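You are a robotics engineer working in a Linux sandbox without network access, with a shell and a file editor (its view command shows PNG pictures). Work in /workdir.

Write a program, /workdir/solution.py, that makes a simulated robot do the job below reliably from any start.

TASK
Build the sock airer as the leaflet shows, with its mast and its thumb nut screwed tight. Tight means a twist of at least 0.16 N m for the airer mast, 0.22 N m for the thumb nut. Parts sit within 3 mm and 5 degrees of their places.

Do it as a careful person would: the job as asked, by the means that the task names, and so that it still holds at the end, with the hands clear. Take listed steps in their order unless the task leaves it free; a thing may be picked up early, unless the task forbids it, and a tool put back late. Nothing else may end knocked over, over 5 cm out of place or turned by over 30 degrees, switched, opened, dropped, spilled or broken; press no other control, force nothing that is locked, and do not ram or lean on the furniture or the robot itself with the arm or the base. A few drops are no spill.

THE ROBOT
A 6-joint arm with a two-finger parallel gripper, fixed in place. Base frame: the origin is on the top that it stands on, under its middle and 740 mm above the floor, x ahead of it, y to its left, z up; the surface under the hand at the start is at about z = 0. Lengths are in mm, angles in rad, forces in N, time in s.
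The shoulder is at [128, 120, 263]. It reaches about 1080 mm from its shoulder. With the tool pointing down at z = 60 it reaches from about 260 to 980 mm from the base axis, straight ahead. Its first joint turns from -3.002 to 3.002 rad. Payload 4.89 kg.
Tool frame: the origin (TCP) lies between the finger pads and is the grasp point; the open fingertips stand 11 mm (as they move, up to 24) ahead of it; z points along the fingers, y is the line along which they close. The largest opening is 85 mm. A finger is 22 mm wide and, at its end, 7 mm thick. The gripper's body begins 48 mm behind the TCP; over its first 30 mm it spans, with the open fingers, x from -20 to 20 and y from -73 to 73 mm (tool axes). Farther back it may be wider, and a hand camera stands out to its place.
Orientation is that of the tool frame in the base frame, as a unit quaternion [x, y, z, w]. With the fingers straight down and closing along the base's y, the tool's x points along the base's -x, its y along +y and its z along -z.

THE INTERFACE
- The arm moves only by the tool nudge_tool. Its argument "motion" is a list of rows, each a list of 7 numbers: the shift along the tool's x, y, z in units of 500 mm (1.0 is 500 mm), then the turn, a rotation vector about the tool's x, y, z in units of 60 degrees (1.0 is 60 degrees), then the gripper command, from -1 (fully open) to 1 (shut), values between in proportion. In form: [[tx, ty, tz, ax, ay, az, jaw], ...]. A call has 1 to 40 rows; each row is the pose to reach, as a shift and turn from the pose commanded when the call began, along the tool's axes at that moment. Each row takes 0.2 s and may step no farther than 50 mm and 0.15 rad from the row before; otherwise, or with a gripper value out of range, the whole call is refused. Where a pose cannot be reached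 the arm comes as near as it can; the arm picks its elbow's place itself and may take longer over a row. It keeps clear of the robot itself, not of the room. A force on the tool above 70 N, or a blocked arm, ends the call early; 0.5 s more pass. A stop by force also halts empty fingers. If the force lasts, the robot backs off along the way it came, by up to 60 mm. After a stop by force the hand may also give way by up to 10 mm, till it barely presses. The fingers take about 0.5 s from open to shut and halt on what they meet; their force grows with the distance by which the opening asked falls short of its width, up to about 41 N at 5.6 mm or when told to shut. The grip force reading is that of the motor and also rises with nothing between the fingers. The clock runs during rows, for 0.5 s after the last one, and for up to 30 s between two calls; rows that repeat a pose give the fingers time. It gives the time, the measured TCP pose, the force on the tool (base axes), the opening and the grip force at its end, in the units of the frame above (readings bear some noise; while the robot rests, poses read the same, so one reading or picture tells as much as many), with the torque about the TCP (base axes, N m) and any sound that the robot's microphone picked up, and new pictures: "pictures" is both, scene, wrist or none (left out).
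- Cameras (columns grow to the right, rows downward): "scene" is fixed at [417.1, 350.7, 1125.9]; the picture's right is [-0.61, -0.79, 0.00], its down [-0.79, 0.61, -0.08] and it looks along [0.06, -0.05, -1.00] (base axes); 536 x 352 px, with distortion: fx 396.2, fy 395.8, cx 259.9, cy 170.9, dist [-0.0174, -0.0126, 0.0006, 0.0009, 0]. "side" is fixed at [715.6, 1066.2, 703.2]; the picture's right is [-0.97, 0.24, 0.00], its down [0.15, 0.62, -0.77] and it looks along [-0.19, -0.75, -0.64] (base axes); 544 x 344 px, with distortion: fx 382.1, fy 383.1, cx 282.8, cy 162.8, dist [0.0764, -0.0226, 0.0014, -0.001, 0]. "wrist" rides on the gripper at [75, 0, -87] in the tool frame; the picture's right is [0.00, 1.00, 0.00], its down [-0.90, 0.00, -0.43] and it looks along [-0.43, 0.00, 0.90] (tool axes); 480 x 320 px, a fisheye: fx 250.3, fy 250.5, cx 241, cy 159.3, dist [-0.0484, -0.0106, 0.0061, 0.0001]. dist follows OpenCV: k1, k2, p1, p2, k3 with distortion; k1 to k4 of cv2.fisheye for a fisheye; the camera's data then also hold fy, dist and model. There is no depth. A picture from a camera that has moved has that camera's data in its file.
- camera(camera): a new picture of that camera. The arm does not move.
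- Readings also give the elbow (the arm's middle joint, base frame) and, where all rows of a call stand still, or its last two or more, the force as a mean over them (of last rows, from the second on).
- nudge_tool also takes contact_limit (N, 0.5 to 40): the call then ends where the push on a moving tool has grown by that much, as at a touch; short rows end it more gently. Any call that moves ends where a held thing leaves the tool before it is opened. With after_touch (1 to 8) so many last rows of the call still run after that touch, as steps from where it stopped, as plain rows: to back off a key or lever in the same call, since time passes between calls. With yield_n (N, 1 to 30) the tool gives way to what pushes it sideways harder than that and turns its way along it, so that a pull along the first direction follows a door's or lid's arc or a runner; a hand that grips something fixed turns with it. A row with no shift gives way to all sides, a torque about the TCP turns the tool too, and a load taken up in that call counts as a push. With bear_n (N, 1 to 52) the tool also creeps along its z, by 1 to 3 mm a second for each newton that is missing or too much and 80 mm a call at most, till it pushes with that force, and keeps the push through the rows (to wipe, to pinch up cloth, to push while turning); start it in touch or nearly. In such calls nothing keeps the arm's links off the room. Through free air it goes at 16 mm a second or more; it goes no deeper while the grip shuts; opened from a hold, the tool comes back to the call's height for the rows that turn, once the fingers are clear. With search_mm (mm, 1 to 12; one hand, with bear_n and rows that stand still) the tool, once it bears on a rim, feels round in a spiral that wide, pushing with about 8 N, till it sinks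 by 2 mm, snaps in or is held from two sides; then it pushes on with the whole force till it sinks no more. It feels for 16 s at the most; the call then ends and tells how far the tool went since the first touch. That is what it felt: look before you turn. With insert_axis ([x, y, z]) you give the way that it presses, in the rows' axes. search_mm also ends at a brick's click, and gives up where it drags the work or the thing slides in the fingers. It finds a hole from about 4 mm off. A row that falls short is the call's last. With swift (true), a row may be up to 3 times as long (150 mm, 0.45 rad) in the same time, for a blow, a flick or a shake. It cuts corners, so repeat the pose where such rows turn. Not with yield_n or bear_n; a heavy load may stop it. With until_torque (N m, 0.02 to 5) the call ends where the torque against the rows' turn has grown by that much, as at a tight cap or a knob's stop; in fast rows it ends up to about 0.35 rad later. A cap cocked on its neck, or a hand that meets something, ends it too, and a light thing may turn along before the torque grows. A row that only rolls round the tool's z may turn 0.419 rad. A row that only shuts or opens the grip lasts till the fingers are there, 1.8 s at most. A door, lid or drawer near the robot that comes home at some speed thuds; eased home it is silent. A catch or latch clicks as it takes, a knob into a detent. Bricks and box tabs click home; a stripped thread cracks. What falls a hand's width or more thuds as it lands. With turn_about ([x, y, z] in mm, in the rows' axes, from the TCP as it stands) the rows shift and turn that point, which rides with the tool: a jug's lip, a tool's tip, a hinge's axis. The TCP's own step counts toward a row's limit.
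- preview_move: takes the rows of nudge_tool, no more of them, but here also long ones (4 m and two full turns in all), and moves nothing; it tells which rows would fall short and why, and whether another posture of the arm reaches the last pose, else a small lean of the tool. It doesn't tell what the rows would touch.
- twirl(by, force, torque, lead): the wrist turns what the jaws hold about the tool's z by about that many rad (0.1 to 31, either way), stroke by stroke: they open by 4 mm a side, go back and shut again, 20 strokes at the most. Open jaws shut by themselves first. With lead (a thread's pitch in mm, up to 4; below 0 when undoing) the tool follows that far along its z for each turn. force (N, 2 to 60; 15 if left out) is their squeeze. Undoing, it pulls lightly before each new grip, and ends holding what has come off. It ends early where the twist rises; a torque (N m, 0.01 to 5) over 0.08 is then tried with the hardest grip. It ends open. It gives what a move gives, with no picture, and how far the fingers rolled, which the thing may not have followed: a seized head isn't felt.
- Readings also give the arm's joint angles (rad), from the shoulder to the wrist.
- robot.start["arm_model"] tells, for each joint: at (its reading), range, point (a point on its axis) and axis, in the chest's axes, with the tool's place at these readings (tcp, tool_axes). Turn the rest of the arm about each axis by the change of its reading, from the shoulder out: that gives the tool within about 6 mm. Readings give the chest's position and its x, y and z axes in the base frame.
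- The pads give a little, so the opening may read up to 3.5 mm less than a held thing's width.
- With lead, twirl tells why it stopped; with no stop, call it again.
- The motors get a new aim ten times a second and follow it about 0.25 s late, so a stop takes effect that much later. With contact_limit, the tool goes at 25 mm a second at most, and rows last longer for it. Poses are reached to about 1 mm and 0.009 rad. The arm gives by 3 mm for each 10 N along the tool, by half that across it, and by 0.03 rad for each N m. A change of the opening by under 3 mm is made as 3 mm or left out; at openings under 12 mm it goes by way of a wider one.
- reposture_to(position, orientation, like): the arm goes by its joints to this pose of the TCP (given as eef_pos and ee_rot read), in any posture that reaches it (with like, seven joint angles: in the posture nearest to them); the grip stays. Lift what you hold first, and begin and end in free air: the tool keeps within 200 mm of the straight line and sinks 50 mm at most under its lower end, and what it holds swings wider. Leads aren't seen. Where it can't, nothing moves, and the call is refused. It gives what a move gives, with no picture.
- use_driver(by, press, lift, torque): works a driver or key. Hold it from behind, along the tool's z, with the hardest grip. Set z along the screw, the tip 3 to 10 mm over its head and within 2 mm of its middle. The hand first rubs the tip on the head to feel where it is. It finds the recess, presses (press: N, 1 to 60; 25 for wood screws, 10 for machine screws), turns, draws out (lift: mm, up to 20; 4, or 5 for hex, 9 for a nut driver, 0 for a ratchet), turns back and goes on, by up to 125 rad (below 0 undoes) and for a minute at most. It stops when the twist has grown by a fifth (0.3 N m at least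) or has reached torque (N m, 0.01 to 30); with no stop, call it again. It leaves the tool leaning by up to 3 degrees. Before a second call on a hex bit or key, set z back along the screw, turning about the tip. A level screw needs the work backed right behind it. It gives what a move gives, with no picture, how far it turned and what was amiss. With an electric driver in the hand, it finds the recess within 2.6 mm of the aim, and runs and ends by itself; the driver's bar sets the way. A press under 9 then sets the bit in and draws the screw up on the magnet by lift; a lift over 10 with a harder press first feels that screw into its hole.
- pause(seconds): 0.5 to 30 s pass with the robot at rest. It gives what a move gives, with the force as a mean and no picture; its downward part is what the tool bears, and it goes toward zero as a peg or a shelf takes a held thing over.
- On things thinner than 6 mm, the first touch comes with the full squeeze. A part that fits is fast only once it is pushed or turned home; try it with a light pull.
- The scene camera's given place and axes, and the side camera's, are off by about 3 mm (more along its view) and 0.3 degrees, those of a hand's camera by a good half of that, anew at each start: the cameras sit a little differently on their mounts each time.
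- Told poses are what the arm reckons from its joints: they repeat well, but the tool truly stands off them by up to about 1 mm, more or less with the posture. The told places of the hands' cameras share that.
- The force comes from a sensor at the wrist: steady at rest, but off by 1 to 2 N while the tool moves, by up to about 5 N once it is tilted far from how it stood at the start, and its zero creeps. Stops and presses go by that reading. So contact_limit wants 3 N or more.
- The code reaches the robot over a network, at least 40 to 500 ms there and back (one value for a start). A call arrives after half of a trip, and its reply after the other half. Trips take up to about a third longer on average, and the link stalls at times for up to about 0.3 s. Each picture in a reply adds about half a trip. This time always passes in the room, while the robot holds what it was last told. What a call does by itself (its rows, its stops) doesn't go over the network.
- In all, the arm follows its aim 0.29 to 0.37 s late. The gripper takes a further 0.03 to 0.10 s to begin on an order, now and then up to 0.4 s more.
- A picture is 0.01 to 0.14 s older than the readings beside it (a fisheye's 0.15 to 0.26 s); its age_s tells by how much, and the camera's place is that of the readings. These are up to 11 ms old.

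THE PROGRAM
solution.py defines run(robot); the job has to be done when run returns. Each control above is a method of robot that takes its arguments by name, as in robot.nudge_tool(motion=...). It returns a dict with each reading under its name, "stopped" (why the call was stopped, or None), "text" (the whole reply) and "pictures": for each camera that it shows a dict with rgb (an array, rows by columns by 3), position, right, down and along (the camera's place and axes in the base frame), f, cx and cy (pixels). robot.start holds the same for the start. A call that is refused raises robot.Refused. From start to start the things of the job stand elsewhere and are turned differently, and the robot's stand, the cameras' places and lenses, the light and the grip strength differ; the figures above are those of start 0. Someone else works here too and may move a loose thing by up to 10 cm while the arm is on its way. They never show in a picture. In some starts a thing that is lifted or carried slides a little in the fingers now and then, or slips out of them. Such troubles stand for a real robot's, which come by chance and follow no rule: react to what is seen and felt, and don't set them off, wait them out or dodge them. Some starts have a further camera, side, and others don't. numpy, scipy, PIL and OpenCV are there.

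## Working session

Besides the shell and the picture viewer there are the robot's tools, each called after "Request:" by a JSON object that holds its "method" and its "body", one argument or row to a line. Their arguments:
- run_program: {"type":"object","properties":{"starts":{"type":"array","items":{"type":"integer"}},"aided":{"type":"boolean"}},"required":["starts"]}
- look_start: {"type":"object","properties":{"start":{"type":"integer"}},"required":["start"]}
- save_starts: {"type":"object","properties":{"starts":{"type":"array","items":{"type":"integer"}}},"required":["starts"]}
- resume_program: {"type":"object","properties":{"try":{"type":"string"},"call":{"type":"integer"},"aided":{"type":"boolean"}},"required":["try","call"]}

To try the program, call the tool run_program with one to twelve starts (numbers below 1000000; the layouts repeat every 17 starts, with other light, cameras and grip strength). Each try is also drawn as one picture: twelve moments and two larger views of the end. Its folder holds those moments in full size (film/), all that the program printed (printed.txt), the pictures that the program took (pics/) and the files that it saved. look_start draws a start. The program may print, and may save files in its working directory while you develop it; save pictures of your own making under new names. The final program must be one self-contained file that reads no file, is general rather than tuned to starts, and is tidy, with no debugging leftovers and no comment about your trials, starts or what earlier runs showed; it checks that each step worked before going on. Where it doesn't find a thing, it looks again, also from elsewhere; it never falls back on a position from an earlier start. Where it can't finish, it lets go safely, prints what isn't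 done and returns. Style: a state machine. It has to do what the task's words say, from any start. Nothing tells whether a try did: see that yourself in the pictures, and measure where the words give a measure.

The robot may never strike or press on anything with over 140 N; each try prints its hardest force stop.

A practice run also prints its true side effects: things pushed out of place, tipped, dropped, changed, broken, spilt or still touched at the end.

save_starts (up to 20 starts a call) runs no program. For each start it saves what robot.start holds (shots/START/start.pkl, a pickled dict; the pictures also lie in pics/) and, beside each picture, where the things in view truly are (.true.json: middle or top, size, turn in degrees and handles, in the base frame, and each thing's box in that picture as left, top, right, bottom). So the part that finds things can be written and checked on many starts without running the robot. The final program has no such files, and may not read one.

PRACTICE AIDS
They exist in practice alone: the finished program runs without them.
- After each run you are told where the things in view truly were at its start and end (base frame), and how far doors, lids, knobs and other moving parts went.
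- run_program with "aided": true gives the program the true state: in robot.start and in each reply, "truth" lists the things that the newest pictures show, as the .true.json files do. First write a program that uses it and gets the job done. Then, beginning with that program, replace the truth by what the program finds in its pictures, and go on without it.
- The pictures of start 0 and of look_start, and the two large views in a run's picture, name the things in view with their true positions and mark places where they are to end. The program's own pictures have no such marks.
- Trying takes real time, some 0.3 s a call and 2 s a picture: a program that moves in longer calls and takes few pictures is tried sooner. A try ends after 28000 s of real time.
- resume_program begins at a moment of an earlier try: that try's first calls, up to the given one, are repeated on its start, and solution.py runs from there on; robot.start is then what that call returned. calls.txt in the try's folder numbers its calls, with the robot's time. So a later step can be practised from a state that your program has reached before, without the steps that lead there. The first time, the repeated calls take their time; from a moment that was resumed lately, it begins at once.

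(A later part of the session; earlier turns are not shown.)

```bash
cd /workdir && cat src/parts.py
```

```text
# ---------------------------------------------------------------- the kit

@dataclass
class Solid:
    """A box in a frame, widened by a radius round its z, and the room that the robot likes to leave it."""
    low: tuple
    high: tuple
    radius: float = 0.0
    comfort: float = 10.0
    pose: Pose = Pose()

    def placed(self, pose):
        return replace(self, pose=pose @ self.pose)


def drum(radius, low, high, x=0.0, y=0.0):
    return Solid((x, y, low), (x, y, high), radius)


def rectangle(x0, x1, width, angle=0.0):
    corners = ((x0, -width / 2), (x1, -width / 2), (x1, width / 2), (x0, width / 2))
    return [(turn(angle * UP) @ (x, y, 0))[:2] for x, y in corners]


class Kind:
    """A part of the kit. Its origin is the middle of the face that it is fitted by, its z the way up then."""

    def __init__(self, name, shape, width=0.0, tips=(), solids=None):
        self.name, self.shape, self.colour = name, shape, shape.colours[0]
        self.width, self.tips = width, tips
        self.solids = solids or [drum(*size) for size in shape.drums]
        self.points = thinned(shape.edges[:, 0], 7)
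        self.middle = self.points.mean(0)
        self.radius = np.hypot(*shape.edges[:, 0, :2].T).max()
        self.height = shape.edges[:, 0, 2].max()
        self.top = max(solid.high[2] for solid in self.solids)


POCKETS, POCKET_RADIUS, TANG, CLIP_DROP = 6, 19.0, 18.0, 9.0


def pocket_angle(index):
    return 2 * math.pi * index / POCKETS


@lru_cache
def crown_shape(open_pockets=tuple(range(POCKETS))):
    shape = Shape().cylinder(58, 0, 24, "red", CREASE).cylinder(10.8, 0, 24, "red", HOLE)
    for index in open_pockets:
        shape.prism(rectangle(POCKET_RADIUS - 6.5, POCKET_RADIUS + 6.5, 9, pocket_angle(index)), 0, 24, "red", HOLE)
    return shape


def arm_shape(tang=((-6, 0), (6, 0), (6, TANG)), end=111.5):
    """An arm, or what shows of it, from the outline of its tang and the end of its bar, which runs along x."""
    outline = [*tang, (end, TANG), (end, 31.5), (-6, 31.5)]
    return Shape(1.5).prism(outline, -4, 4, "blue", pitch=1.0, frame=Pose(R=turn(math.pi / 2 * EX)))


FOOT = Kind("foot", Shape().cylinder(151, 0, 11.5, "grey", CREASE), solids=[drum(76, 0, 14), drum(16, 0, 50)])
DISH = Kind("dish", Shape().cylinder(132.5, 0, 12, "white").cylinder(122.3, 0, 12, "white", HOLE)
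            .cylinder(33.4, 0, 21.5, "white", HOLE), 41, (6, 9), [drum(66, 0, 12), drum(21, 0, 22)])
MAST = Kind("mast", Shape().cylinder(40, 0, 6, "black").cylinder(27.5, 6, 40, "black").cylinder(18, 40, 130, "metal")
            .cylinder(26, 130, 135, "metal").cylinder(10, 135, 179, "metal").cylinder(8, 179, 193, "metal"), 18)
CROWN = Kind("crown", crown_shape(), 58, (4, 10, 13))
ARM = Kind("arm", arm_shape(), 8, solids=[Solid((-6, -4, -9), (112, 4, 32))])
BAR, TANG_END = arm_shape([(-7.5, TANG - 1.5), (20, TANG)]), arm_shape(end=25)
DISC = Kind("disc", Shape().cylinder(54.7, 0, 8, "yellow", CREASE).cylinder(11.2, 0, 8, "yellow", HOLE), 54, (2, 3.5))
NUT = Kind("nut", Shape().cylinder(34, 0, 20.6, "black"), 34, (4, 7, 10), [drum(17, 0, 25)])
BAR_MIDDLE = np.array([53, 0, 24.75])
ARM_RESTS = [Pose((-53, 0, CLIP_DROP))] + [Pose(4 * UP, turn(side * math.pi / 2 * EX)) @ Pose(-BAR_MIDDLE) for side in (-1, 1)]
ARM.points = np.vstack([ARM.points, [(x, 0, -CLIP_DROP) for x in (40, 70, 100)]])

TIPPING = (CROWN, NUT)
SEAT = {DISH: 14.0, MAST: 36.0, CROWN: 171.0, ARM: 177.0, DISC: 209.5, NUT: 217.5}
STUD_TOP, MAST_TOP, PITCH = 50.0, 230.0, 1.5
RACK_SEAT, RACK_TOP, BOARD_TOP = 22.5, 40.0, 8.0
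LEAFLET_FACE = Pose((0, 0, 0), turn(math.radians(70) * EX))
LEAFLET = Shape().prism([(-210, 0), (210, 0), (210, 282), (-210, 282)], -1, 0, "white", pitch=8, frame=LEAFLET_FACE)


# ---------------------------------------------------------------- finding things in a picture

class Ground:
    """A picture redrawn on a level plane, in squares along the axes of a frame on that plane."""

    def __init__(self, view, height, R=np.eye(3)):
        camera = view.camera
        reach = min(900.0, 1.7 * camera.p[2])
        middle = camera.p + camera.R[:, 2] * min(camera.p[2], reach / 2)
        self.view, self.step = view, reach / 260
        self.frame = Pose((middle[0], middle[1], height), R)
        x, y = np.meshgrid(*[np.arange(-260, 261) * self.step] * 2)
        self.points = self.frame(np.stack([x, y, 0 * x], -1))
        self.uv = view.project(self.points)
        self.seen = view.sample(view.usable, self.uv)

    def colour(self, name):
        return self.view.sample(self.view.colours[name], self.uv) * self.seen

    def share(self, name, size, inside):
        """How much of a colour lies in a patch round each square; hidden squares count half."""
        count = math.ceil(size / self.step)
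        patch = inside(*np.meshgrid(*[np.arange(-count, count + 1) * self.step] * 2)).astype(np.float32)
        return cv2.filter2D(self.colour(name), -1, patch) / cv2.filter2D(0.5 + 0.5 * self.seen, -1, patch)

    def ring(self, name, inner, outer):
        return self.share(name, outer, lambda x, y: (np.hypot(x, y) >= inner) & (np.hypot(x, y) <= outer))

    def peaks(self, score, least, apart):
        tops = (score == ndimage.maximum_filter(score, int(apart / self.step) | 1)) & (score > least)
        return sorted(zip(score[tops], self.points[tops]), key=lambda peak: -peak[0])[:8]


def upside_down(kind):
    """A round part's pose on its head, in a frame on the table under its middle."""
    return Pose(kind.top * UP, turn(math.pi * EX))


def on_its_rim(kind):
    """A round part's pose with its top along x, in a frame on the table under its middle."""
    return Pose((-kind.height / 2, 0, kind.radius), turn(math.pi / 2 * EY))


def spot_round(view, kind):
    """Places where a round part may lie, as scores and poses."""
    ground, r = Ground(view, kind.height / 2), kind.radius
    hollow = 0.4 * r if kind in (DISH, FOOT, DISC) else 0
    body, beyond = ground.ring(kind.colour, hollow, 0.8 * r), ground.ring(kind.colour, r + 6, r + 16)
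    score = body * (1 - beyond) * ramp(ground.ring("ground", r + 6, r + 16), 0.1, 0.8)
    rims = [Pose(R=turn(yaw * UP)) @ on_its_rim(kind) for yaw in YAWS[:12:2] if kind in TIPPING]
    return [(score - 0.02 * (posture in rims), Pose(p).at_height(0) @ posture)
            for score, p in ground.peaks(score, 0.25, r) for posture in [Pose(), *rims]]


def lying_mast(socket, way, dip=0.053):
    """The mast's pose when it lies on its flange and its collar."""
    return Pose(socket, axes(unit(way * (1, 1, 0)) - dip * UP, UP)).at_height(20)


def spot_mast(view):
    """Places where the mast may lie: a black socket with a bright tube running from it."""
    ground, spots = Ground(view, 17), []
    ways = np.array([heading(angle) for angle in np.radians(np.arange(0, 360, 2))])
    sideways = np.cross(UP, ways)[:, None]
    for black, p in ground.peaks(ground.ring("black", 0, 13) * (1 - ground.ring("black", 30, 40)), 0.4, 30):
        tube = p + ways[:, None] * np.arange(28, 150, 4)[:, None]
        flanks = np.concatenate([tube + 24 * sideways, tube - 24 * sideways], 1)
        score = black * view.share("metal", tube) * (1 - view.share("metal", flanks))
        way = ways[np.argmax(ndimage.gaussian_filter1d(score, 1, mode="wrap"))]
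        spots.append((score.max(), lying_mast(p - 20 * way, way)))
    return [spot for spot in spots if spot[0] > 0.25]


def long_axis(points):
    """The middle, the direction and the length of a long cloud of points."""
    way = np.linalg.svd(points - points.mean(0), full_matrices=False)[2][0]
    along = points @ way
    return points.mean(0) + way * ((along.max() + along.min()) / 2 - along.mean()), way, np.ptp(along)


def spot_arm(view):
    """Places where an arm may be, each as if it stood in a rack. Which end bears the tang is left open."""
    ground, spots = Ground(view, RACK_SEAT + 27), []
    labels, count = ndimage.label(ground.colour("blue") > 0.4)
    for index in np.flatnonzero(np.bincount(labels.ravel())[1:] * ground.step ** 2 > 350) + 1:
        points = ground.points[labels == index]
        middle, way, length = long_axis(points)
        if 70 < length < 150 and len(points) * ground.step ** 2 < 24 * length:
            spots.append((1 - abs(length - 118) / 60, Pose(middle, axes(UP, way)) @ Pose((-53, 0, -27))))
    return spots


def end_for_end(pose):
    """An arm's pose with its tang at the bar's other end."""
    return pose @ Pose((106, 0, 0), turn(math.pi * UP))


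def spot_board(view, R):
    """Places where the flat wooden board may lie, square to the given axes."""
    ground = Ground(view, 8, R)
    body = ground.share("wood", 100, lambda x, y: (abs(x) < 98) & (abs(y) < 33))
    border = ground.share("table", 115, lambda x, y: (abs(y) < 50) & ((abs(x) > 103) | (abs(y) > 38)))
    return [(score, Pose(p, R).at_height(0)) for score, p in ground.peaks(body * border, 0.3, 100)]


def spot_leaflet(view, R):
    """Places where the leaflet's front edge may stand, square to the given axes."""
    ground = Ground(view, 0, R)
    body = ground.share("white", 210, lambda x, y: (abs(x) < 205) & (y > 4) & (y < 20))
    front = ground.share("table", 210, lambda x, y: (abs(x) < 205) & (y < -4) & (y > -20))
    ends = ground.share("white", 250, lambda x, y: (abs(x) > 215) & (y > -5) & (y < 15))
    return [(score, Pose(p, R)) for score, p in ground.peaks(body * front * (1 - ends), 0.25, 150)]


def spot(view, kind):
    spots = spot_mast(view) if kind is MAST else spot_arm(view) if kind is ARM else spot_round(view, kind)
    return sorted(spots, key=lambda found: -found[0])


def fit_lying_mast(view, guess):
    """Measures the mast where it lies: on the table, or with its collar or its flange up on the board."""
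    rough = fit_shape(view, MAST.shape, guess, (2.5, 20, 20, 0.15, 0.06, 0), about=guess @ Pose(80 * UP)).pose
    rests = [lying_mast(rough.p, rough.R[:, 2], dip).shifted(level * UP)
             for level, dip in ((0, 0.05), (0, 0), (BOARD_TOP, 0.105))]
    fits = [fit_shape(view, MAST.shape, rest, (0.1, 8, 12, 0.05, 0.008, 0), NEAR, rest) for rest in rests]
    return max(fits, key=lambda fit: fit.count * (0.92 if fit.pose.p[2] > 24 else 1))


def blue_clouds(views, place):
    """The two largest clouds of points round a place that three views show in blue."""
    steps = np.arange(-140, 141, 2.5)
    grid = np.stack(np.meshgrid(place[0] + steps, place[1] + steps, np.arange(1.5, 250, 3)), -1)
    votes = sum(view.sample(view.usable * view.colours["blue"], view.project(grid)) > 0.3 for view in views)
    blue = votes >= min(3, len(views))
    labels = ndimage.label(ndimage.binary_dilation(blue, iterations=4))[0] * blue
    sizes = np.bincount(labels[blue], minlength=1)
    return [grid[labels == index] for index in np.argsort(-sizes)[:2] if sizes[index] > 100]


def fit_arm_along(views, middle, way, last):
    """The best fit of an arm whose bar lies on a line. One that hides its tang stands and points as it last did."""
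    frames = [Pose(middle, axes(end * way, UP) @ turn(roll * UP) @ axes(EX, UP)) for end in (-1, 1) for roll in YAWS[::3]]
    fits = [fit_jointly(views, ARM.shape, frame @ Pose(-BAR_MIDDLE), (8, 4, 4, 0.15, 0.08, 0.08), NEAR, frame)
            for frame in frames]
    return max(fits, key=lambda fit: fit.share * fit.count * (60 + fit.pose.R[:, 0] @ last.R[:, 0] + 3 * fit.pose.R[2, 2]))


def fit_fallen_arm(views, last):
    """Measures an arm in any posture near its last pose."""
    fit = Fit(last, 0.0, 0)
    for cloud in blue_clouds(views, last(BAR_MIDDLE)) if len(views) > 1 else ():
        middle, way, length = long_axis(cloud)
        telling = [view for view in views if view.sample(view.usable, view.project(cloud)).mean() > 0.4]
        if 70 < length < 160 and len(telling) > 1:
            rough = fit_arm_along(telling, middle, way, last).pose
            fit = best_fit([fit, fit_arm_along(telling, rough(BAR_MIDDLE), rough.R[:, 0], last)])
    for level, posture in itertools.product((0, BOARD_TOP, RACK_TOP), ARM_RESTS):
        rest = Pose(fit.pose(BAR_MIDDLE), axes(UP, fit.pose.R[:, 0])).at_height(level) @ posture
        ends = BAR_MIDDLE + np.outer((-58, 58), EX)
        if np.linalg.norm(rest(ends) - fit.pose(ends), axis=1).max() < 4 and rest.gap(fit.pose)[1] < 0.55:
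            return replace(fit, pose=rest)
    return fit


def fit_loose_arm(view, guess):
    """Measures an arm whose posture is known."""
    racked = guess.R[2, 2] > 0.99 and abs(guess.p[2] - RACK_SEAT) < 3
    return fit_shape(view, BAR if racked else ARM.shape, guess, (8, 8, 0, 0, 0, 0.05), about=Pose(guess(BAR_MIDDLE)))


def fit_standing(view, kind, guess, levels):
    """Measures a round part that stands or leans; levels(place, radius) gives the heights that it can stand flat at."""
    shape = crown_shape(()) if kind is CROWN else kind.shape
    fit = fit_shape(view, shape, guess, (20, 20, 5, 0.06, 0.06, 0), about=guess @ Pose(kind.middle))
    level = min(levels(fit.pose.p, kind.radius), key=lambda level: abs(level - fit.pose.p[2]), default=math.inf)
    if abs(fit.pose.p[2] - level) < 7.5 and fit.pose.R[2, 2] > math.cos(0.1):
        flat = Pose(fit.pose.p, axes(UP, fit.pose.R[:, 0])).at_height(level)
        fit = fit_shape(view, shape, flat, (4, 4, 0.3, 0, 0, 0), NEAR)
    if kind is CROWN:
        turned = [fit.pose @ Pose(R=turn(yaw * UP)) for yaw in np.radians(np.arange(-24, 30, 12))]
        return best_fit([fit_shape(view, kind.shape, pose, (1, 1, 0, 0, 0, 0.2), FINE, pose) for pose in turned])
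    return fit


def shows_holes(view, pose, holes, face):
    """Whether a ring of points on a part is much darker than another; each is a radius, a height and a turn."""
    rings = [[radius * heading(pocket_angle(i + phase)) + height * UP for i in range(POCKETS)]
             for radius, height, phase in (holes, face)]
    dark, light = (np.median(view.sample(view.rgb, view.project(pose(ring))).sum(1)) for ring in rings)
    return dark < 0.38 * light


def fit_round(view, kind, guess, levels):
    """Measures a round part. The crown's pockets and the nut's hole tell which way up these stand."""
    if abs(guess.R[2, 2]) < 0.7:
        shape = crown_shape(()) if kind is CROWN else kind.shape
        return fit_shape(view, shape, guess, (15, 15, 1, 0, 0, 0.25), about=Pose(guess(kind.middle)))
    standing = guess if guess.R[2, 2] > 0 else guess @ upside_down(kind).inv()
    fit = fit_standing(view, kind, standing, levels)
    pockets = [(POCKET_RADIUS, CROWN.height, phase) for phase in (0, 0.5)]
    if kind not in TIPPING or kind is CROWN and shows_holes(view, fit.pose, *pockets):
        return fit
    on_head = Pose(fit.pose.p).at_height(standing.p[2]) @ upside_down(kind)
    turned = fit_shape(view, kind.shape, on_head, (6, 6, 0.2, 0, 0, 0), NEAR)
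    return turned if kind is CROWN or shows_holes(view, turned.pose, (2, 0, 0), (10, 0, 0)) else fit


def fit_loose(view, kind, guess, levels):
    """Measures a part that lies about, near a guessed pose."""
    if kind is MAST:
        return fit_lying_mast(view, guess)
    return fit_loose_arm(view, guess) if kind is ARM else fit_round(view, kind, guess, levels)


def fit_held(view, kind, guess):
    """Measures a part in the fingers, where it may have slid, or swung round the line that they close along."""
    if kind is ARM:
        return fit_held_arm(view, guess)
    up = guess.R[:, 2] if kind is not MAST else np.cross(guess.R[:, 2], view.tool.R[:, 1])
    about = Pose(view.tool((0, 0, 15)), axes(up, np.cross(view.tool.R[:, 1], up)))
    yaw = 0.05 if kind is CROWN else 0.004
    firm = fit_shape(view, kind.shape, guess, (1, 0.5, 0.3, 0.004, 0.004, yaw), FINE, about)
    slid = best_fit([fit_shape(view, kind.shape, guess.shifted(-drop * UP), (3, 0.5, 3, 0.004, 0.04, yaw), NEAR, about)
                     for drop in ((0,) if firm.good(0.8) else (0, 8, 16))])
    distance, angle = slid.pose.gap(guess)
    return slid if slid.count > firm.count * (0.9 if distance > 3 or angle > 0.06 else 1.1) else firm


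def fit_held_arm(view, guess):
    """Measures an arm in the fingers. It shows as a blue strip, whose ends tell how it has swung."""
    def swung(shift, angle):
        return guess @ Pose(shift * EX, turn(angle * EY))

    ends = np.array([(-5.6, 0, 0.4), (111.1, 0, 31.1)])
    tip, far = view.project(guess(ends))
    line = tip + np.arange(-0.1, 1.3, 0.002)[:, None] * (far - tip)
    tint, black = (view.sample(view.colours[name], line) for name in ("bluish", "black"))
    deep, pale = (line[ndimage.binary_opening(mask, np.ones(9)), 1] for mask in (tint > 0.5, tint * (1 - black) > 0.1))
    if not len(deep) or not len(pale):
        return Fit(guess, 0.0, 0)
    shift, angle = least_squares(lambda x: view.project(swung(*x)(ends))[:, 1] - (deep[0], pale[-1]), (0, 0),
                                 x_scale=(1, 0.02)).x
    pose = swung(shift, angle if angle > 0.06 and pale[-1] < view.last_row else 0)
    return fit_shape(view, TANG_END, pose, (1.5, 1, 0, 0, 0, 0), FINE, pose)


def fit_seated(view, kind, guess, play=3.0):
    """Measures a part on the airer, where it may stand off its axis by some play."""
    shape, about = (BAR, guess @ Pose(TANG * UP)) if kind is ARM else (kind.shape, guess)
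    tilt = {ARM: 0.06, CROWN: 0.03}.get(kind, 0.005 * play)
    return fit_shape(view, shape, guess, (play, play, 4, tilt, tilt, 0.1 * (kind in (CROWN, ARM))), NEAR, about)
```

```bash
cd /workdir && cat src/plan.py src/hand.py
```

```text
# ---------------------------------------------------------------- the room, and ways through it

SKY, HOVER, LIFT = 320.0, 80.0, 22.0
LINK_RADIUS, HOUSING, BLOCKED = 62.0, 28.0, 50.0
SLANTS = [UP] + [UP + slope * heading(yaw) for slope in (0.25, 0.6) for yaw in YAWS[::3]]

TABLE = Solid((-2000, -2000, -50), (2000, 2000, 0), comfort=2)
STAND = [Solid((-120, -210, 0), (150, 120, 108), 8), drum(25, 0, 900, -85, -170)]
BERTH = [Solid((-14, -21, -25), (12, 21, 17.5), comfort=2), Solid((80, -21, -25), (88, 21, 17.5), comfort=2),
         Solid((-17, -36, -25), (101, 36, -14.5), comfort=4)]
BOARD = [Solid((-100, -35, 0), (100, 35, BOARD_TOP), comfort=2), drum(5, 0, 30, -67), drum(5, 0, 30, 67)]
BACKDROP = [Solid((-2000, 335, 0), (2000, 400, 2000), comfort=20), Solid((385, 175, 0), (2000, 400, 195), comfort=20),
            Solid((-2000, 165, 0), (-385, 400, 195), comfort=20)]


def leaflet_solid(half_width):
    return Solid((-half_width, 0, -100), (half_width, 282, 0), comfort=20, pose=LEAFLET_FACE)


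def columns(solids):
    return [np.array(column) for column in zip(*[(s.pose.p, s.pose.R, s.low, s.high, s.radius) for s in solids])]


def distances(solid_columns, points):
    """How far each point is from each solid; negative inside."""
    p, R, low, high, radius = solid_columns
    local = (points - p[:, None]) @ R
    x, y, z = np.moveaxis(np.maximum(low[:, None] - local, local - high[:, None]), -1, 0)
    flat = np.hypot(np.maximum(x, 0), np.maximum(y, 0)) + np.minimum(np.maximum(x, y), 0) - radius[:, None]
    return np.hypot(np.maximum(flat, 0), np.maximum(z, 0)) + np.minimum(np.maximum(flat, z), 0)


@dataclass(eq=False)
class Part:
    """One part of the kit: where it was last seen, and whether it is built in."""
    kind: Kind
    pose: Pose = None
    fitted: bool = False
    pocket: int = None
    troubles: int = 0

    @property
    def middle(self):
        return self.pose(self.kind.middle)

    @property
    def upright(self):
        return self.pose.R[2, 2] > 0.7

    @property
    def solids(self):
        return [solid.placed(self.pose) for solid in self.kind.solids]

    def covers(self, point):
        """Whether a point lies over or under this part."""
        return distances(columns(self.solids), np.array([(point[0], point[1], self.middle[2])])).min() < 12


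@dataclass
class Grasp:
    """The tool's pose in a part's frame, the width held, the opening to come in with, and how little it is liked.

    A rough grasp only serves to lay the part down elsewhere.
    """
    pose: Pose
    width: float
    opening: float
    cost: float
    rough: bool = False

    @property
    def widths(self):
        """Between which openings the fingers hold the part."""
        return (5, self.opening - 4) if self.rough else (self.width - 4, self.width + 2)


class Space:
    """The solids that the robot has to keep clear of, with its fingers at an opening and a load in them."""

    def __init__(self, kinematics, solids, opening, load=np.zeros((0, 3))):
        self.kinematics, self.solids = kinematics, columns(solids)
        self.comfort = np.array([solid.comfort for solid in solids])
        self.balls = np.vstack([hand_balls(round(opening)), np.column_stack([load, np.zeros(len(load))])])

    def cost(self, tool, caution=1.0):
        """Zero for an easy pose well clear of things, BLOCKED or more at a touch, infinite out of reach."""
        q = self.kinematics.solve(tool)
        if q is None or q[0] < -1.86 or q[2] > 2.74:
            return math.inf
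        strain = ramp(-q[2], -0.5, -0.25) + ramp(q[2], 2.55, 2.74) + ramp(abs(q[5]), 2.7, 3.0)
        joints = np.array([*self.kinematics.chain(q)[1][1:], tool.p])
        housings = [joint + HOUSING * unit(joint - after) for joint, after in zip(joints[1:], joints[2:])]
        links = np.vstack([*np.linspace(joints[:3], joints[1:4], 5)[1:], housings])
        near = distances(self.solids, tool([(0, 0, -80)]))[:, 0] < 270
        gaps = distances(self.solids, links).min(1) - LINK_RADIUS
        hand = distances([column[near] for column in self.solids], tool(self.balls[:, :3])) - self.balls[:, 3]
        gaps[near] = np.minimum(gaps[near], hand.min(1))
        return float(strain + np.clip(caution * self.comfort / np.maximum(gaps, 1e-3) - 1, 0, BLOCKED).sum())

    def line_cost(self, start, end, caution=1.0):
        """The worst cost on a straight line, its start left out."""
        count = math.ceil(start.gap(end)[0] / 30 + 1e-6)
        return max(self.cost(start.toward(end, (i + 1) / count), caution) for i in range(count))

    def way_up(self, pose, height):
        """The clearest straight way from a pose up to a height: its cost and its end."""
        if pose.p[2] >= height:
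            return 0.0, pose
        best = math.inf, pose
        for rank, way in enumerate(SLANTS):
            if best[0] <= 0.1 * rank:
                break
            end = pose.shifted(way * (height - pose.p[2]))
            best = min(best, (0.1 * rank + self.line_cost(pose, end, 2), end), key=lambda option: option[0])
        return best

    def swing(self, start, end):
        """Poses from one to another as the joints would take them, on an even slope."""
        first, last = self.kinematics.solve(start), self.kinematics.solve(end)
        if first is None or last is None:
            return [start.toward(end, t) for t in np.linspace(0, 1, 9)[1:]]
        count = math.ceil(max(start.gap(end)[0] / 45, np.abs(last - first).max() / 0.3, 1))
        return [self.kinematics.chain(first + t * (last - first))[0].at_height(start.toward(end, t).p[2])
                for t in np.arange(1, count) / count] + [end]

    def route(self, start, goal):
        """The clearest of the ways that rise, swing across and come down; None if all are blocked."""
        best = math.inf, None
        for rank, height in enumerate((0, 170, 250, SKY)):
            if best[0] <= 0.2 * rank:
                break
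            (up, first), (down, last) = self.way_up(start, height), self.way_up(goal, height)
            across = self.swing(first, last)
            over = max(self.cost(pose, 3) for pose in across)
            if max(down, over) < BLOCKED:
                best = min(best, (0.2 * rank + up + over + down, [first, *across, goal]), key=lambda option: option[0])
        return best[1]


def backed(tool, distance):
    return tool.shifted(-distance * tool.R[:, 2])


def leant_grasp(yaw, lean, width, tip, top):
    """A grasp across an upright axis, with the fingers' lowest corner at the height tip."""
    R = pointing_down(yaw, lean)
    end = tip + FINGER_HALF_WIDTH * abs(math.sin(lean))
    rise = min(top - end, 20) / 2
    return Pose((end + rise) * UP - (finger_reach(width) - rise / math.cos(lean)) * R[:, 2], R)


def mast_grasps():
    """Grasps across the tube of the lying mast, leant toward its top so that it can be stood up."""
    for along, lean, roll, depth, flip, gap in itertools.product(
            (75, 62, 90, 105), (20, 10, 30, 40, 0, -10, -20), (0, -15, 15, -30, 30), (11, 14, 17), (0, 1), (18, 10)):
        R = turn(math.radians(roll) * UP) @ axes(-EX - math.tan(math.radians(lean)) * UP, (2 * flip - 1) * UP)
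        cost = abs(along - 75) / 30 + abs(lean - 20) / 25 + abs(roll) / 15 + (depth - 11) / 15 + 2 * flip
        yield Grasp(Pose(along * UP - depth * R[:, 2], R), MAST.width, MAST.width + gap, cost + 0.8 * (gap < 18))


def tang_grasps(leans):
    """Pinches of the tang of an arm that lies on its side, leant toward its top so that it can be stood up."""
    for side, lean, flip in itertools.product((-1, 1), np.radians(leans), (-1, 1)):
        z = -side * math.cos(lean) * EY - math.sin(lean) * UP
        across = math.cos(lean) * UP - side * math.sin(lean) * EY
        end = np.array((0, -3 * side, TANG - 1 - 7 * math.tan(abs(lean)))) - FINGER_HALF_WIDTH * across
        yield Grasp(Pose(end - finger_reach(12) * z, axes(z, -flip * across)), 12, 26, 5 + (flip < 0), True)


def arm_grasps():
    """Grasps across the bar from above; for a fallen arm, also from all round the bar, and across the tang."""
    for lean, tip in itertools.product((0, 8, -8, 16, -16, 24), (10, 19.5)):
        pose = leant_grasp(math.pi, math.radians(lean), ARM.width, tip, ARM.height).shifted(25 * EX)
        yield Grasp(pose, ARM.width, 26, abs(lean) / 3 + 1.5 * (tip > 10))
    for along, roll, lean, past, yaw, opening in itertools.product(
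            (20.5, 55, 85), np.arange(-180, 180, 22.5), (0, 15, -15, 30, -30), (5, 2.5), (math.pi, 0), (26, 20)):
        if abs(roll) <= 45 or (along < 30 and abs(lean) < 20):
            pose = leant_grasp(yaw, math.radians(lean), ARM.width, -past, 7)
            cost = 3 + abs(lean) / 15 - past / 3 + 3 * (roll % 90 > 0) + (opening < 26)
            yield Grasp(Pose((along, 0, BAR_MIDDLE[2]), turn(math.radians(roll) * EX)) @ pose, 13.5, opening, cost, True)
    yield from tang_grasps((45, 40, 20, 0, -20, -45))


def round_grasps(kind):
    """Grasps across an upright part, from all sides."""
    leans = (0, 8, -8, 15, -15) if kind is DISC else (0, 10, -10, 20, -20, 30, -30, 40, -40)
    for (rank, tip), lean, yaw, gap in itertools.product(enumerate(kind.tips), leans, YAWS, (20, 10)):
        pose = leant_grasp(yaw, math.radians(lean), kind.width, tip, kind.height)
        yield Grasp(pose, kind.width, kind.width + gap, abs(lean) / 15 + 0.4 * rank + 0.6 * (gap < 20))
    for lean, side, yaw in itertools.product((45, 90, 135, 180) if kind in TIPPING else (), (-1, 1), YAWS):
        R = pointing_down(yaw, side * math.radians(lean))
        past = 3 if lean % 90 else 8
        yield Grasp(Pose(kind.height / 2 * UP - (finger_reach(kind.width) - past) * R[:, 2], R),
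                    kind.width, kind.width + 16, 3)


@lru_cache
def grasps(kind):
    """The ways to take a part, the best liked first."""
    found = mast_grasps() if kind is MAST else arm_grasps() if kind is ARM else round_grasps(kind)
    return sorted(found, key=lambda grasp: grasp.cost)


class Room:
    """What is known of the table: the kit's parts, and the things that stand round them."""

    def __init__(self, kinematics):
        self.kinematics = kinematics
        self.parts = [Part(kind) for kind in (FOOT, DISH, MAST, CROWN, *[ARM] * POCKETS, DISC, NUT)]
        self.foot, self.crown = self.of_kind(FOOT)[0], self.of_kind(CROWN)[0]
        self.foot.fitted = True
        self.forget()

    def forget(self):
        self.frame, self.backdrop, self.fixtures, self.plates = None, [], [], []
        for part in self.parts:
            part.pose = None

    def furnish(self, views):
        """Lays out the table from the racked arms, whose tangs point to its front, and from some views of it."""
        arms = self.of_kind(ARM)
        middle = np.mean([arm.middle for arm in arms], 0) * (1, 1, 0)
        for arm in arms:
            arm.pose = arm.pose if arm.pose.R[:, 0] @ (middle - self.kinematics.origin) > 0 else end_for_end(arm.pose)
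        self.frame = Pose(middle, axes(UP, -sum(arm.pose.R[:, 1] for arm in arms)))
        self.backdrop = [solid.placed(self.frame) for solid in BACKDROP]
        self.fixtures = [solid.placed(arm.pose) for arm in arms for solid in BERTH]
        self.plates = [BERTH[-1].placed(arm.pose) for arm in arms]
        boards = [(score, pose) for view in views for score, pose in spot_board(view, self.frame.R)
                  if self.frame.inv()(pose.p)[1] < -90]
        if boards:
            board = [solid.placed(max(boards, key=lambda spot: spot[0])[1]) for solid in BOARD]
            self.fixtures += board
            self.plates.append(board[0])
        leaflets = [(score, pose, view) for view in views for score, pose in spot_leaflet(view, self.frame.R)
                    if score > 0.75 and np.linalg.norm(self.frame.inv()(pose.p) - 100 * EY) < 150]
        if leaflets:
            _, pose, view = max(leaflets, key=lambda spot: spot[0])
            pose = fit_shape(view, LEAFLET, pose, (20, 10, 0, 0, 0, 0.08), NEAR).pose
            self.backdrop.append(leaflet_solid(215).placed(pose))
        else:
            self.backdrop.append(leaflet_solid(280).placed(self.frame @ Pose(80 * EY)))

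    def from_plates(self, place):
        """How far a place lies beside the nearest flat plate, the board or a rack's base; negative over one."""
        plates = [replace(solid, low=(*solid.low[:2], -99), high=(*solid.high[:2], 99)) for solid in self.plates]
        return distances(columns(plates), place[None]).min() if plates else math.inf

    def rested(self, part):
        """The pose of a part that was spotted on the table, raised if it lies on a plate."""
        return part.pose.shifted(BOARD_TOP * UP * (part.kind is not ARM and self.from_plates(part.middle) < 0))

    def levels(self, place, radius):
        """The heights that a round part can stand flat at, in a place."""
        gap = self.from_plates(place * (1, 1, 0))
        return [0.0] * int(gap > radius - 12) + [BOARD_TOP] * int(gap < 10 or len(self.plates) == POCKETS)

    def is_open_table(self, point):
        """Whether a point lies over the table, and not in what stands on it for good."""
        x, y, _ = self.frame.inv()(point) if self.frame else np.zeros(3)
        return abs(x) < 620 and y > -430 and distances(columns(STAND + self.backdrop), point[None]).min() > 0

    def of_kind(self, kind):
        return [part for part in self.parts if part.kind is kind]

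    def others(self, part):
        return [other for other in self.parts if other is not part and other.pose is not None]

    def build_in(self, part, pose):
        part.pose, part.fitted = pose, True
        if part.kind is ARM:
            part.pocket = min(range(POCKETS), key=lambda index: self.pocket(index).gap(pose)[0])

    def move_airer(self, place):
        shift = (place - self.foot.pose.p) * (1, 1, 0)
        for part in self.parts:
            if part.fitted:
                part.pose = part.pose.shifted(shift)

    def move_crown(self, pose):
        self.crown.pose = pose
        for arm in self.of_kind(ARM):
            if arm.fitted:
                arm.pose = self.pocket(arm.pocket)

    def pocket(self, index):
        """An arm's pose in one of the crown's pockets."""
        return self.crown.pose @ Pose(R=turn(pocket_angle(index) * UP)) @ Pose((POCKET_RADIUS, 0, CROWN.height - TANG))

    def open_pockets(self):
        return sorted(set(range(POCKETS)) - {arm.pocket for arm in self.of_kind(ARM) if arm.fitted})

    def pocket_seats(self):
        """The open pockets with their costs: one that balances the crown comes first, then one near the wrist's stop."""
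        free, blind = self.open_pockets(), self.kinematics.swivel(self.crown.pose.p) + math.pi
        return [(2 * ((index + POCKETS // 2) % POCKETS in free)
                 + abs(wrap(bearing(self.pocket(index).R[:, 0]) - blind)) / 2, self.pocket(index)) for index in free]

    def clear_places(self, part):
        """The three clearest stretches of the table that are within easy reach, each with a cost."""
        x, y = np.meshgrid(np.arange(-400, 401, 20), np.arange(-340, -59, 20))
        places = self.frame(np.column_stack([x.ravel(), y.ravel(), np.full(x.size, 10)]))
        solids = STAND + self.backdrop + self.fixtures + [drum(150, 0, 300).placed(self.foot.pose)]
        clear = distances(columns(solids + [s for other in self.others(part) for s in other.solids]), places).min(0)
        x, y, _ = (places - self.kinematics.origin).T
        cost = np.maximum(abs(np.hypot(x, y) - 560) - 150, 0) / 40 + 5 * np.maximum(-1.15 - np.arctan2(y, x), 0)
        cost += np.maximum(150 - clear, 0) / 40 + np.maximum(80 - clear, 0)
        for _ in range(3):
            best = np.argmin(cost)
            yield cost[best], places[best] * (1, 1, 0)
            cost[np.linalg.norm(places - places[best], axis=1) < 100] = math.inf

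    def rests(self, part, place):
        """Poses for a part at a place on the table. Those that it cannot be fitted from cost more."""
        across = [heading(bearing(place - self.kinematics.origin) + side * math.pi / 2) for side in (-1, 1)]
        frames = [Pose(place, turn(yaw * UP)) for yaw in YAWS]
        if part.kind is MAST:
            return [(0, lying_mast(place - 80 * way, way)) for way in across]
        if part.kind is ARM:
            space = self.space(26, part)
            pinches = [grasp.pose for grasp in tang_grasps([40])]
            lying = [frame @ posture for frame in frames[::2] for posture in ARM_RESTS[1:]]
            return [(0, frame @ ARM_RESTS[0]) for frame in frames] + [
                (12 + min(space.cost(backed(pose @ pinch, 10), 2) for pinch in pinches), pose) for pose in lying]
        if part.kind in TIPPING and not part.upright:
            rims = [Pose(place, axes(UP, way)) @ on_its_rim(part.kind) for way in across]
            return [(0, frame) for frame in frames] + [(16, frame @ upside_down(part.kind)) for frame in frames] + [
                (8, rim @ Pose(R=turn(roll * UP))) for rim in rims for roll in YAWS]
        return [(0, frame) for frame in frames]

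    def resting_places(self, part):
        """Poses to lay a part down in, each with a cost."""
        places = list(self.clear_places(part))
        return [(cost + remote - places[0][0], pose) for remote, place in places for cost, pose in self.rests(part, place)]

    def cost_under_arms(self, part):
        """What it would cost to take a part once all arms are in."""
        wheel = [solid.placed(self.pocket(index)) for index in range(POCKETS) for solid in ARM.solids]
        room = copy.copy(self)
        room.fixtures = self.fixtures + wheel
        return room.best_grasp(part, self.resting_places(part), Pose(R=pointing_down(0)))[0]

    def space(self, opening, spare=None, load=None):
        """The space for the hand, but for the spare part; load is that part's pose in the hand, if it is held."""
        solids = [TABLE, *STAND, *self.backdrop, *self.fixtures] + [solid for part in self.others(spare) for solid in part.solids]
        return Space(self.kinematics, solids, opening, *([load(spare.kind.points)] if load else []))

    def best_seat(self, part, grasp, seats, limit=math.inf):
        """The cost and the pose of the seat, out of several, that a grasp reaches best; None if all cost too much."""
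        space, best = self.space(grasp.opening, part), (limit, None)
        for cost, seat in sorted(seats, key=lambda option: option[0]):
            if cost >= best[0]:
                break
            tool = seat @ grasp.pose
            cost += abs(tool.R[2, 1])
            for pose, caution in ((tool, 0.2), (backed(tool, 40), 1), (tool.shifted(HOVER * UP), 2)):
                cost += space.cost(pose, caution) if cost < best[0] else 0
            best = min(best, (cost, seat), key=lambda option: option[0])
        return best

    def best_grasp(self, part, seats, near, shunned=(), rough=False):
        """The grasp that takes a part most easily and can bring it to one of its seats, with its cost.

        Of equal grasps it takes the one nearest to the axes `near`, and it avoids those like the shunned ones.
        """
        shut, spaces, best = self.space(part.kind.width, part), {}, (BLOCKED, None)
        for grasp in grasps(part.kind):
            if grasp.cost >= best[0]:
                break
            tool = part.pose @ grasp.pose
            if tool.R[2, 2] > -0.6 or grasp.rough > rough:
                continue
            if grasp.opening not in spaces:
                spaces[grasp.opening] = self.space(grasp.opening, part)
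            space = spaces[grasp.opening]
            costs = [lambda: 0.1 * tool.gap(near)[1] + 3 * sum(grasp.pose.gap(old.pose)[1] < 0.3 for old in shunned),
                     lambda: 3 * max(-tool.R[2, 0] - 0.4, 0) + space.cost(tool) + shut.cost(tool),
                     lambda: shut.cost(tool.shifted(LIFT * UP)) + space.line_cost(tool, backed(tool, HOVER)),
                     lambda: space.way_up(backed(tool, HOVER), 280)[0],
                     lambda: self.best_seat(part, grasp, seats, best[0] - total + 1e-6)[0]]
            total = grasp.cost
            for cost in costs:
                total += cost() if total < best[0] else 0
            best = min(best, (total, grasp), key=lambda option: option[0])
        return best


# ---------------------------------------------------------------- the robot

ROW_SHIFT, ROW_TURN, CALL_ROWS, CALL_TURN = 45.0, 0.13, 40, 2.5


class Trouble(Exception):
    """A step did not go as it should."""


class OutOfReach(Trouble):
    """The arm would not go where it was sent."""


class Slipped(Trouble):
    """The load has left the fingers."""


class Hand:
    """The arm with its fingers, and the cameras."""

    def __init__(self, robot):
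        self.robot, self.kinematics = robot, Kinematics(robot.start)
        self.opening, self.least_width = FULL_OPENING, 0.0
        self.read(robot.start)
        self.told_mount = self.mount = self.pose.inv() @ told_camera(robot.start["pictures"]["wrist"])
        self.random = np.random.default_rng(0)

    @property
    def holding(self):
        return self.least_width > 0

    def read(self, reply):
        self.pose = Pose(reply["eef_pos"], Rotation.from_quat(reply["ee_rot"]).as_matrix())
        self.joints = np.array(reply["joint angles"])[ARM_JOINTS]
        self.width, self.stopped = reply["gripper_width"], reply["stopped"] or ""
        if self.width < self.least_width:
            self.least_width = 0.0
            raise Slipped("it slipped out of the fingers")
        return reply

    def nudge(self, poses, **options):
        jaw = 1 - 2 * self.opening / FULL_OPENING
        steps = [self.pose.inv() @ pose for pose in poses]
        rows = [[*step.p / 500, *rotvec(step.R) / (math.pi / 3), jaw] for step in steps]
        self.read(self.robot.nudge_tool(motion=np.array(rows).tolist(), **options))

    def run_through(self, path, shift, **options):
        """Goes through poses in rows of a given length. Tells whether it was stopped on the way."""
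        poses = [self.pose]
        for goal in path:
            last = poses[-1]
            distance, angle = last.gap(goal)
            count = max(1, math.ceil(distance / shift), math.ceil(angle / ROW_TURN))
            poses += [last.toward(goal, (i + 1) / count) for i in range(count)]
        poses = poses[1:] + [poses[-1]]
        while poses:
            batch = list(itertools.takewhile(lambda pose: self.pose.gap(pose)[1] < CALL_TURN, poses[:CALL_ROWS]))
            for rows in (batch, [batch[-1]] * 2):
                self.nudge(rows, **options)
                if self.stopped:
                    return True
                distance, angle = self.pose.gap(batch[-1])
                if distance < 3 and angle < 0.018:
                    break
            else:
                raise OutOfReach("the arm fell short")
            poses = poses[len(batch):]
        return False

    def move(self, *path):
        if self.run_through(path, ROW_SHIFT):
            raise Trouble(self.stopped)

    def touch(self, goal, force=5.0):
        """Creeps toward a pose. Tells whether it met something."""
        return self.run_through([goal], 6, contact_limit=force)

    def settle(self, goal, point, tolerance):
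        """Brings a point that rides with the tool over its goal; small tilts free joints that stick."""
        for attempt in range(10):
            miss = self.pose(point) - goal(point)
            if math.hypot(*miss[:2]) < tolerance and abs(miss[2]) < 1 and self.pose.gap(goal)[1] < 0.015:
                return
            tilt = self.random.uniform(-0.005, 0.005, 3) * (attempt > 0)
            self.move(goal @ Pose(point, turn(tilt)) @ Pose(-point))

    def search(self, down, force, width):
        """Feels round for the hole, then pushes home. Tells whether it found the hole."""
        self.nudge([self.pose] * 3, bear_n=force, search_mm=width, insert_axis=(self.pose.R.T @ down).tolist())
        return "held from two sides" in self.stopped

    def shut_on(self, least, most):
        """Grips with full force. Tells whether the fingers hold something of a width between those given."""
        self.opening = 0.0
        self.nudge([self.pose] * 2)
        if least < self.width < most:
            self.least_width = min(least, self.width - 3)
        return self.holding

    def open_to(self, opening):
        self.opening, self.least_width = opening, 0.0
        self.nudge([self.pose] * 2)

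    def twirl(self, angle, torque):
        """Screws on what stands between the fingers. Gives how far they rolled, and whether it became tight."""
        reply = self.read(self.robot.twirl(by=angle, force=15, torque=torque, lead=math.copysign(PITCH, angle)))
        self.opening = self.width
        return float(reply["fingers rolled"]), "rose to the torque" in self.stopped

    def wrist_view(self):
        picture = self.robot.camera(camera="wrist")["pictures"]["wrist"]
        tool = Pose(self.pose.p, told_camera(picture).R @ self.told_mount.R.T)
        view = View(picture, tool @ self.mount, tool)
        view.hide_hand(self.width)
        return view

    def scene_view(self):
        view = View(self.robot.camera(camera="scene")["pictures"]["scene"])
        cube = np.array(list(itertools.product((-1, 1), repeat=3)))
        joints = [self.kinematics.origin * (1, 1, 0), *self.kinematics.chain(self.joints)[1], self.pose.p]
        for first, second in zip(joints, joints[1:]):
            view.hide(np.vstack([first + LINK_RADIUS * cube, second + LINK_RADIUS * cube]))
        view.hide(self.pose(hand_balls(FULL_OPENING)[:, :3]), 8)
        return view
```

```bash
cd /workdir && cp -r src src_bak_039 && awk 'length>120 {print FILENAME":"FNR": "length}' src/kin.py src/vision.py src/parts.py src/plan.py src/hand.py src/job.py; cat sub.py; cat src/debug.py; python3 -m pyflakes solution.py 2>&1 | head
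```

```text
src/vision.py:126: 125
src/vision.py:188: 121
src/parts.py:73: 127
src/parts.py:225: 122
src/parts.py:228: 123
src/plan.py:182: 121
src/plan.py:296: 121
src/plan.py:336: 123
src/plan.py:347: 130
src/job.py:166: 123
def sub(path, old, new, count=1):
    path='/workdir/src/'+path+'.py'; s=open(path).read(); assert old in s, (path, old); open(path,'w').write(s.replace(old,new,count))
def between(path, start, end, new):
    path='/workdir/src/'+path+'.py'; s=open(path).read(); a=s.index(start); b=s.index(end,a+1) if end else len(s); open(path,'w').write(s[:a]+new+s[b:])


# ================= debug wrapper (dev only)
import pickle, time, traceback
np.set_printoptions(suppress=True, linewidth=200, precision=2)
LOG = []
def _true(truth, part):
    c = [t for t in truth or [] if t['name'].endswith(part.kind.name)]
    if not c or part.pose is None: return None
    lo, hi = part.kind.shape.edges[:, 0].min(0), part.kind.shape.edges[:, 0].max(0)
    mid = part.pose({'mast': (0, 0, 97), 'arm': (53, 0, 11), 'nut': (0, 0, 12.5), 'foot': (0, 0, 25)}.get(part.kind.name, (lo + hi) / 2))
    t = min(c, key=lambda t: np.linalg.norm(mid - t['centre']))
    return '%s tilt %s' % ((mid - t['centre']).round(1), t['tilt'])
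class Spy:
    def __init__(s, robot): s.r, s.start, s.Refused, s.n, s.truth, s.last = robot, robot.start, robot.Refused, 0, robot.start.get('truth'), None
    def __getattr__(s, name):
        def call(**kw):
            o = getattr(s.r, name)(**kw); s.n += 1; s.last = o
            if name == 'camera': s.truth = o.get('truth')
            s.trace.append((s.n, name, {k: v for k, v in kw.items() if k != 'motion'}, {k: v for k, v in o.items() if k in ('time', 'eef_pos', 'contact_force', 'torque', 'gripper_width', 'stopped')}, ' / '.join(l for l in o['text'].split('\n') if not l.startswith(('time','eef_pos','ee_rot','contact_force','torque','gripper_','joint','elbow','chest','stopped','picture')))[:400]))
            return o
        return call
    trace = []
def _view(e):
    pic = dict(e['pic']); pic['rgb'] = cv2.imdecode(pic['rgb'], 1)
    v = View(pic, Pose(*e['cam']), e['tool'] and Pose(*e['tool'])); v.usable = cv2.imdecode(e['usable'], 0).astype(np.float32); return v
def _restore(job, folder, call):
    L, _ = pickle.load(open('/workdir/runs/%s/log.pkl' % folder, 'rb')); room = job.room
    def put(e):
        for p, (n, fitted, pose) in zip(room.parts, e['parts']): p.fitted, p.pose = fitted, pose and Pose(*pose)
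    put([e for e in L if e['state'] == 'CALIBRATE'][0]); room.furnish([_view(e) for e in L if e['state'] == 'SURVEY'])
    e = [e for e in L if e['call'] <= call and e['tool']][-1]; put(e); job.hand.mount = Pose(*e['tool']).inv() @ Pose(*e['cam'])
    for a in room.of_kind(ARM):
        if a.fitted: room.build_in(a, a.pose)
    job.hand.opening = job.hand.width; job.survey = lambda: State.CHOOSE
def run(robot):
    resumed = 'arm_model' not in robot.start or robot.start.get('time', 0) > 5
    if resumed:
        folder, call, exp = open('/workdir/resume.txt').read().split()
        first = pickle.load(open('/workdir/shots/%d/start.pkl' % (int(folder.split('start')[1]) % 17), 'rb'))
        robot.start.update(robot.pause(seconds=0.5)); robot.start['arm_model'] = first['arm_model']
        robot.start['pictures'] = {c: robot.camera(camera=c)['pictures'][c] for c in ('scene', 'wrist')}
    spy = Spy(robot); job = Job(spy)
    if resumed: _restore(job, folder, int(call))
    g = globals(); now = ['']; t0 = time.time()
    out = open('log.txt', 'w')
    def say(*a): print(*a, file=out, flush=True)
    fs = g['fit_shape']
    def fit_shape_(view, shape, pose, slack, stages=WIDE, about=None):
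        f = fs(view, shape, pose, slack, stages, about)
        if LOG: LOG[-1]['fits'].append((getattr(shape, 'tag', 'crown'), pose.p, pose.R, f.pose.p, f.pose.R, f.share, f.count))
        say('      fit', getattr(shape, 'tag', 'crown'), '%.2f %d' % (f.share, f.count), 'moved', f.pose.p - pose.p, np.degrees(rotvec(f.pose.R @ pose.R.T)).round(1), 'at', f.pose.p.round(1))
        return f
    ffa = g['fit_fallen_arm']
    def ffa_(views, last):
        t = time.time(); f = ffa(views, last); R = f.pose.R
        LOG[-1]['fallen'] = (len(views), last.p, last.R, f.pose.p, f.pose.R)
        say('      fallen %.2f %d' % (f.share, f.count), 'mid', f.pose(BAR_MIDDLE).round(), 'x', R[:, 0], 'z', R[:, 2], 'tilt %.0f' % np.degrees(np.arccos(R[2, 2])), 'truth', _true(spy.truth, Part(ARM, f.pose)), '%.0f s' % (time.time() - t)); return f
    g['fit_fallen_arm'] = ffa_
    for k in (FOOT, DISH, MAST, ARM, DISC, NUT): k.shape.tag = k.name
    LEAFLET.tag = 'leaflet'; BAR.tag = 'arm'; TANG_END.tag = 'tang'; g['fit_shape'] = fit_shape_
    for name in ('wrist_view', 'scene_view'):
        def viewer(f=getattr(job.hand, name), name=name):
            v = f(); pic = dict(v.lens); pic['rgb'] = cv2.imencode('.png', pic['rgb'])[1]
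            LOG.append(dict(pic=pic, cam=(v.camera.p, v.camera.R), tool=v.tool and (v.tool.p, v.tool.R), width=job.hand.width, state=now[0], part=job.part.kind.name, truth=spy.truth, fits=[], call=spy.n, usable=cv2.imencode('.png', v.usable.astype(np.uint8))[1],
                            parts=[(p.kind.name, p.fitted, p.pose and (p.pose.p, p.pose.R)) for p in job.room.parts], grip=job.grip and (job.grip.pose.p, job.grip.pose.R)))
            say('    view', len(LOG) - 1, name, 'call', spy.n, 'tcp', job.hand.pose.p); return v
        setattr(job.hand, name, viewer)
    for st in State:
        if st is State.DONE: continue
        def state(f=getattr(job, st.name.lower()), st=st):
            now[0] = st.name; say(st.name, job.part.kind.name, 'call', spy.n, 't %.0f' % (time.time() - t0)); n0 = len(spy.trace)
            try: return f()
            except Exception as e:
                say('  TROUBLE', repr(e))
                if not isinstance(e, Trouble): say(traceback.format_exc())
                raise
            finally:
                for n, name, kw, o, tail in spy.trace[n0:]:
                    if name != 'camera' and (o.get('stopped') or 'sound' in tail or 'leant' in tail or 'hear' in tail or 'search_mm' in kw or name == 'twirl'): say('    #%d' % n, name, o['eef_pos'], 'F', o['contact_force'], 'w', o['gripper_width'], '|', (str(o.get('stopped') or '')[:75] + (' // ' + tail.replace('\n', ' / ')[:150] if name == 'twirl' or 'sound' in tail or 'hear' in tail or 'search_mm' in kw else '')), 'SEARCH' * ('search_mm' in kw))
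                if st is State.SURVEY:
                    for p in job.room.parts: say('   ', p.kind.name, p.pose and p.pose.p.round())
                    say('    fixtures', len(job.room.fixtures), [job.room.frame.inv()(s.pose.p).round() for s in job.room.fixtures[18:19] + job.room.backdrop[-1:]] if job.room.frame else '')
                if st is State.CALIBRATE: d = job.hand.told_mount.inv() @ job.hand.mount; say('    mount', d.p, rotvec(d.R) * 1000)
                if st is State.GRASP and job.grip: say('    grip', job.grip.pose.p, job.grip.pose.R[:, 2], 'open', job.grip.opening, 'cost %.1f' % job.grip.cost, 'w', job.hand.width, 'aside', job.aside, 'rough', job.grip.rough)
                if st in (State.AIM,) and job.grip: say('    grip', job.grip.pose.p, job.grip.pose.R[:, 2], 'seat', job.seat and job.seat.p)
                if st in (State.INSERT,): say('    over seat %.1f' % job.height_over_seat(), 'miss', (((job.hand.pose @ job.grip.pose.inv()).p - job.seat.p) @ job.seat.R)[:2])
                if spy.truth and st in (State.CHECK, State.SCREW): say('    vs truth', _true(spy.truth, job.part), 'foot', _true(spy.truth, job.room.foot))
        setattr(job, st.name.lower(), state)
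    try:
        if resumed and exp != '-': exec(open('/workdir/' + exp).read(), dict(g, job=job, say=say, spy=spy, _true=_true))
        else: job.run()
    finally:
        pickle.dump((LOG, spy.trace), open('log.pkl', 'wb')); print('calls', spy.n, 'views', len(LOG), 'real %.0f s' % (time.time() - t0))
python3.13: No module named pyflakes
```

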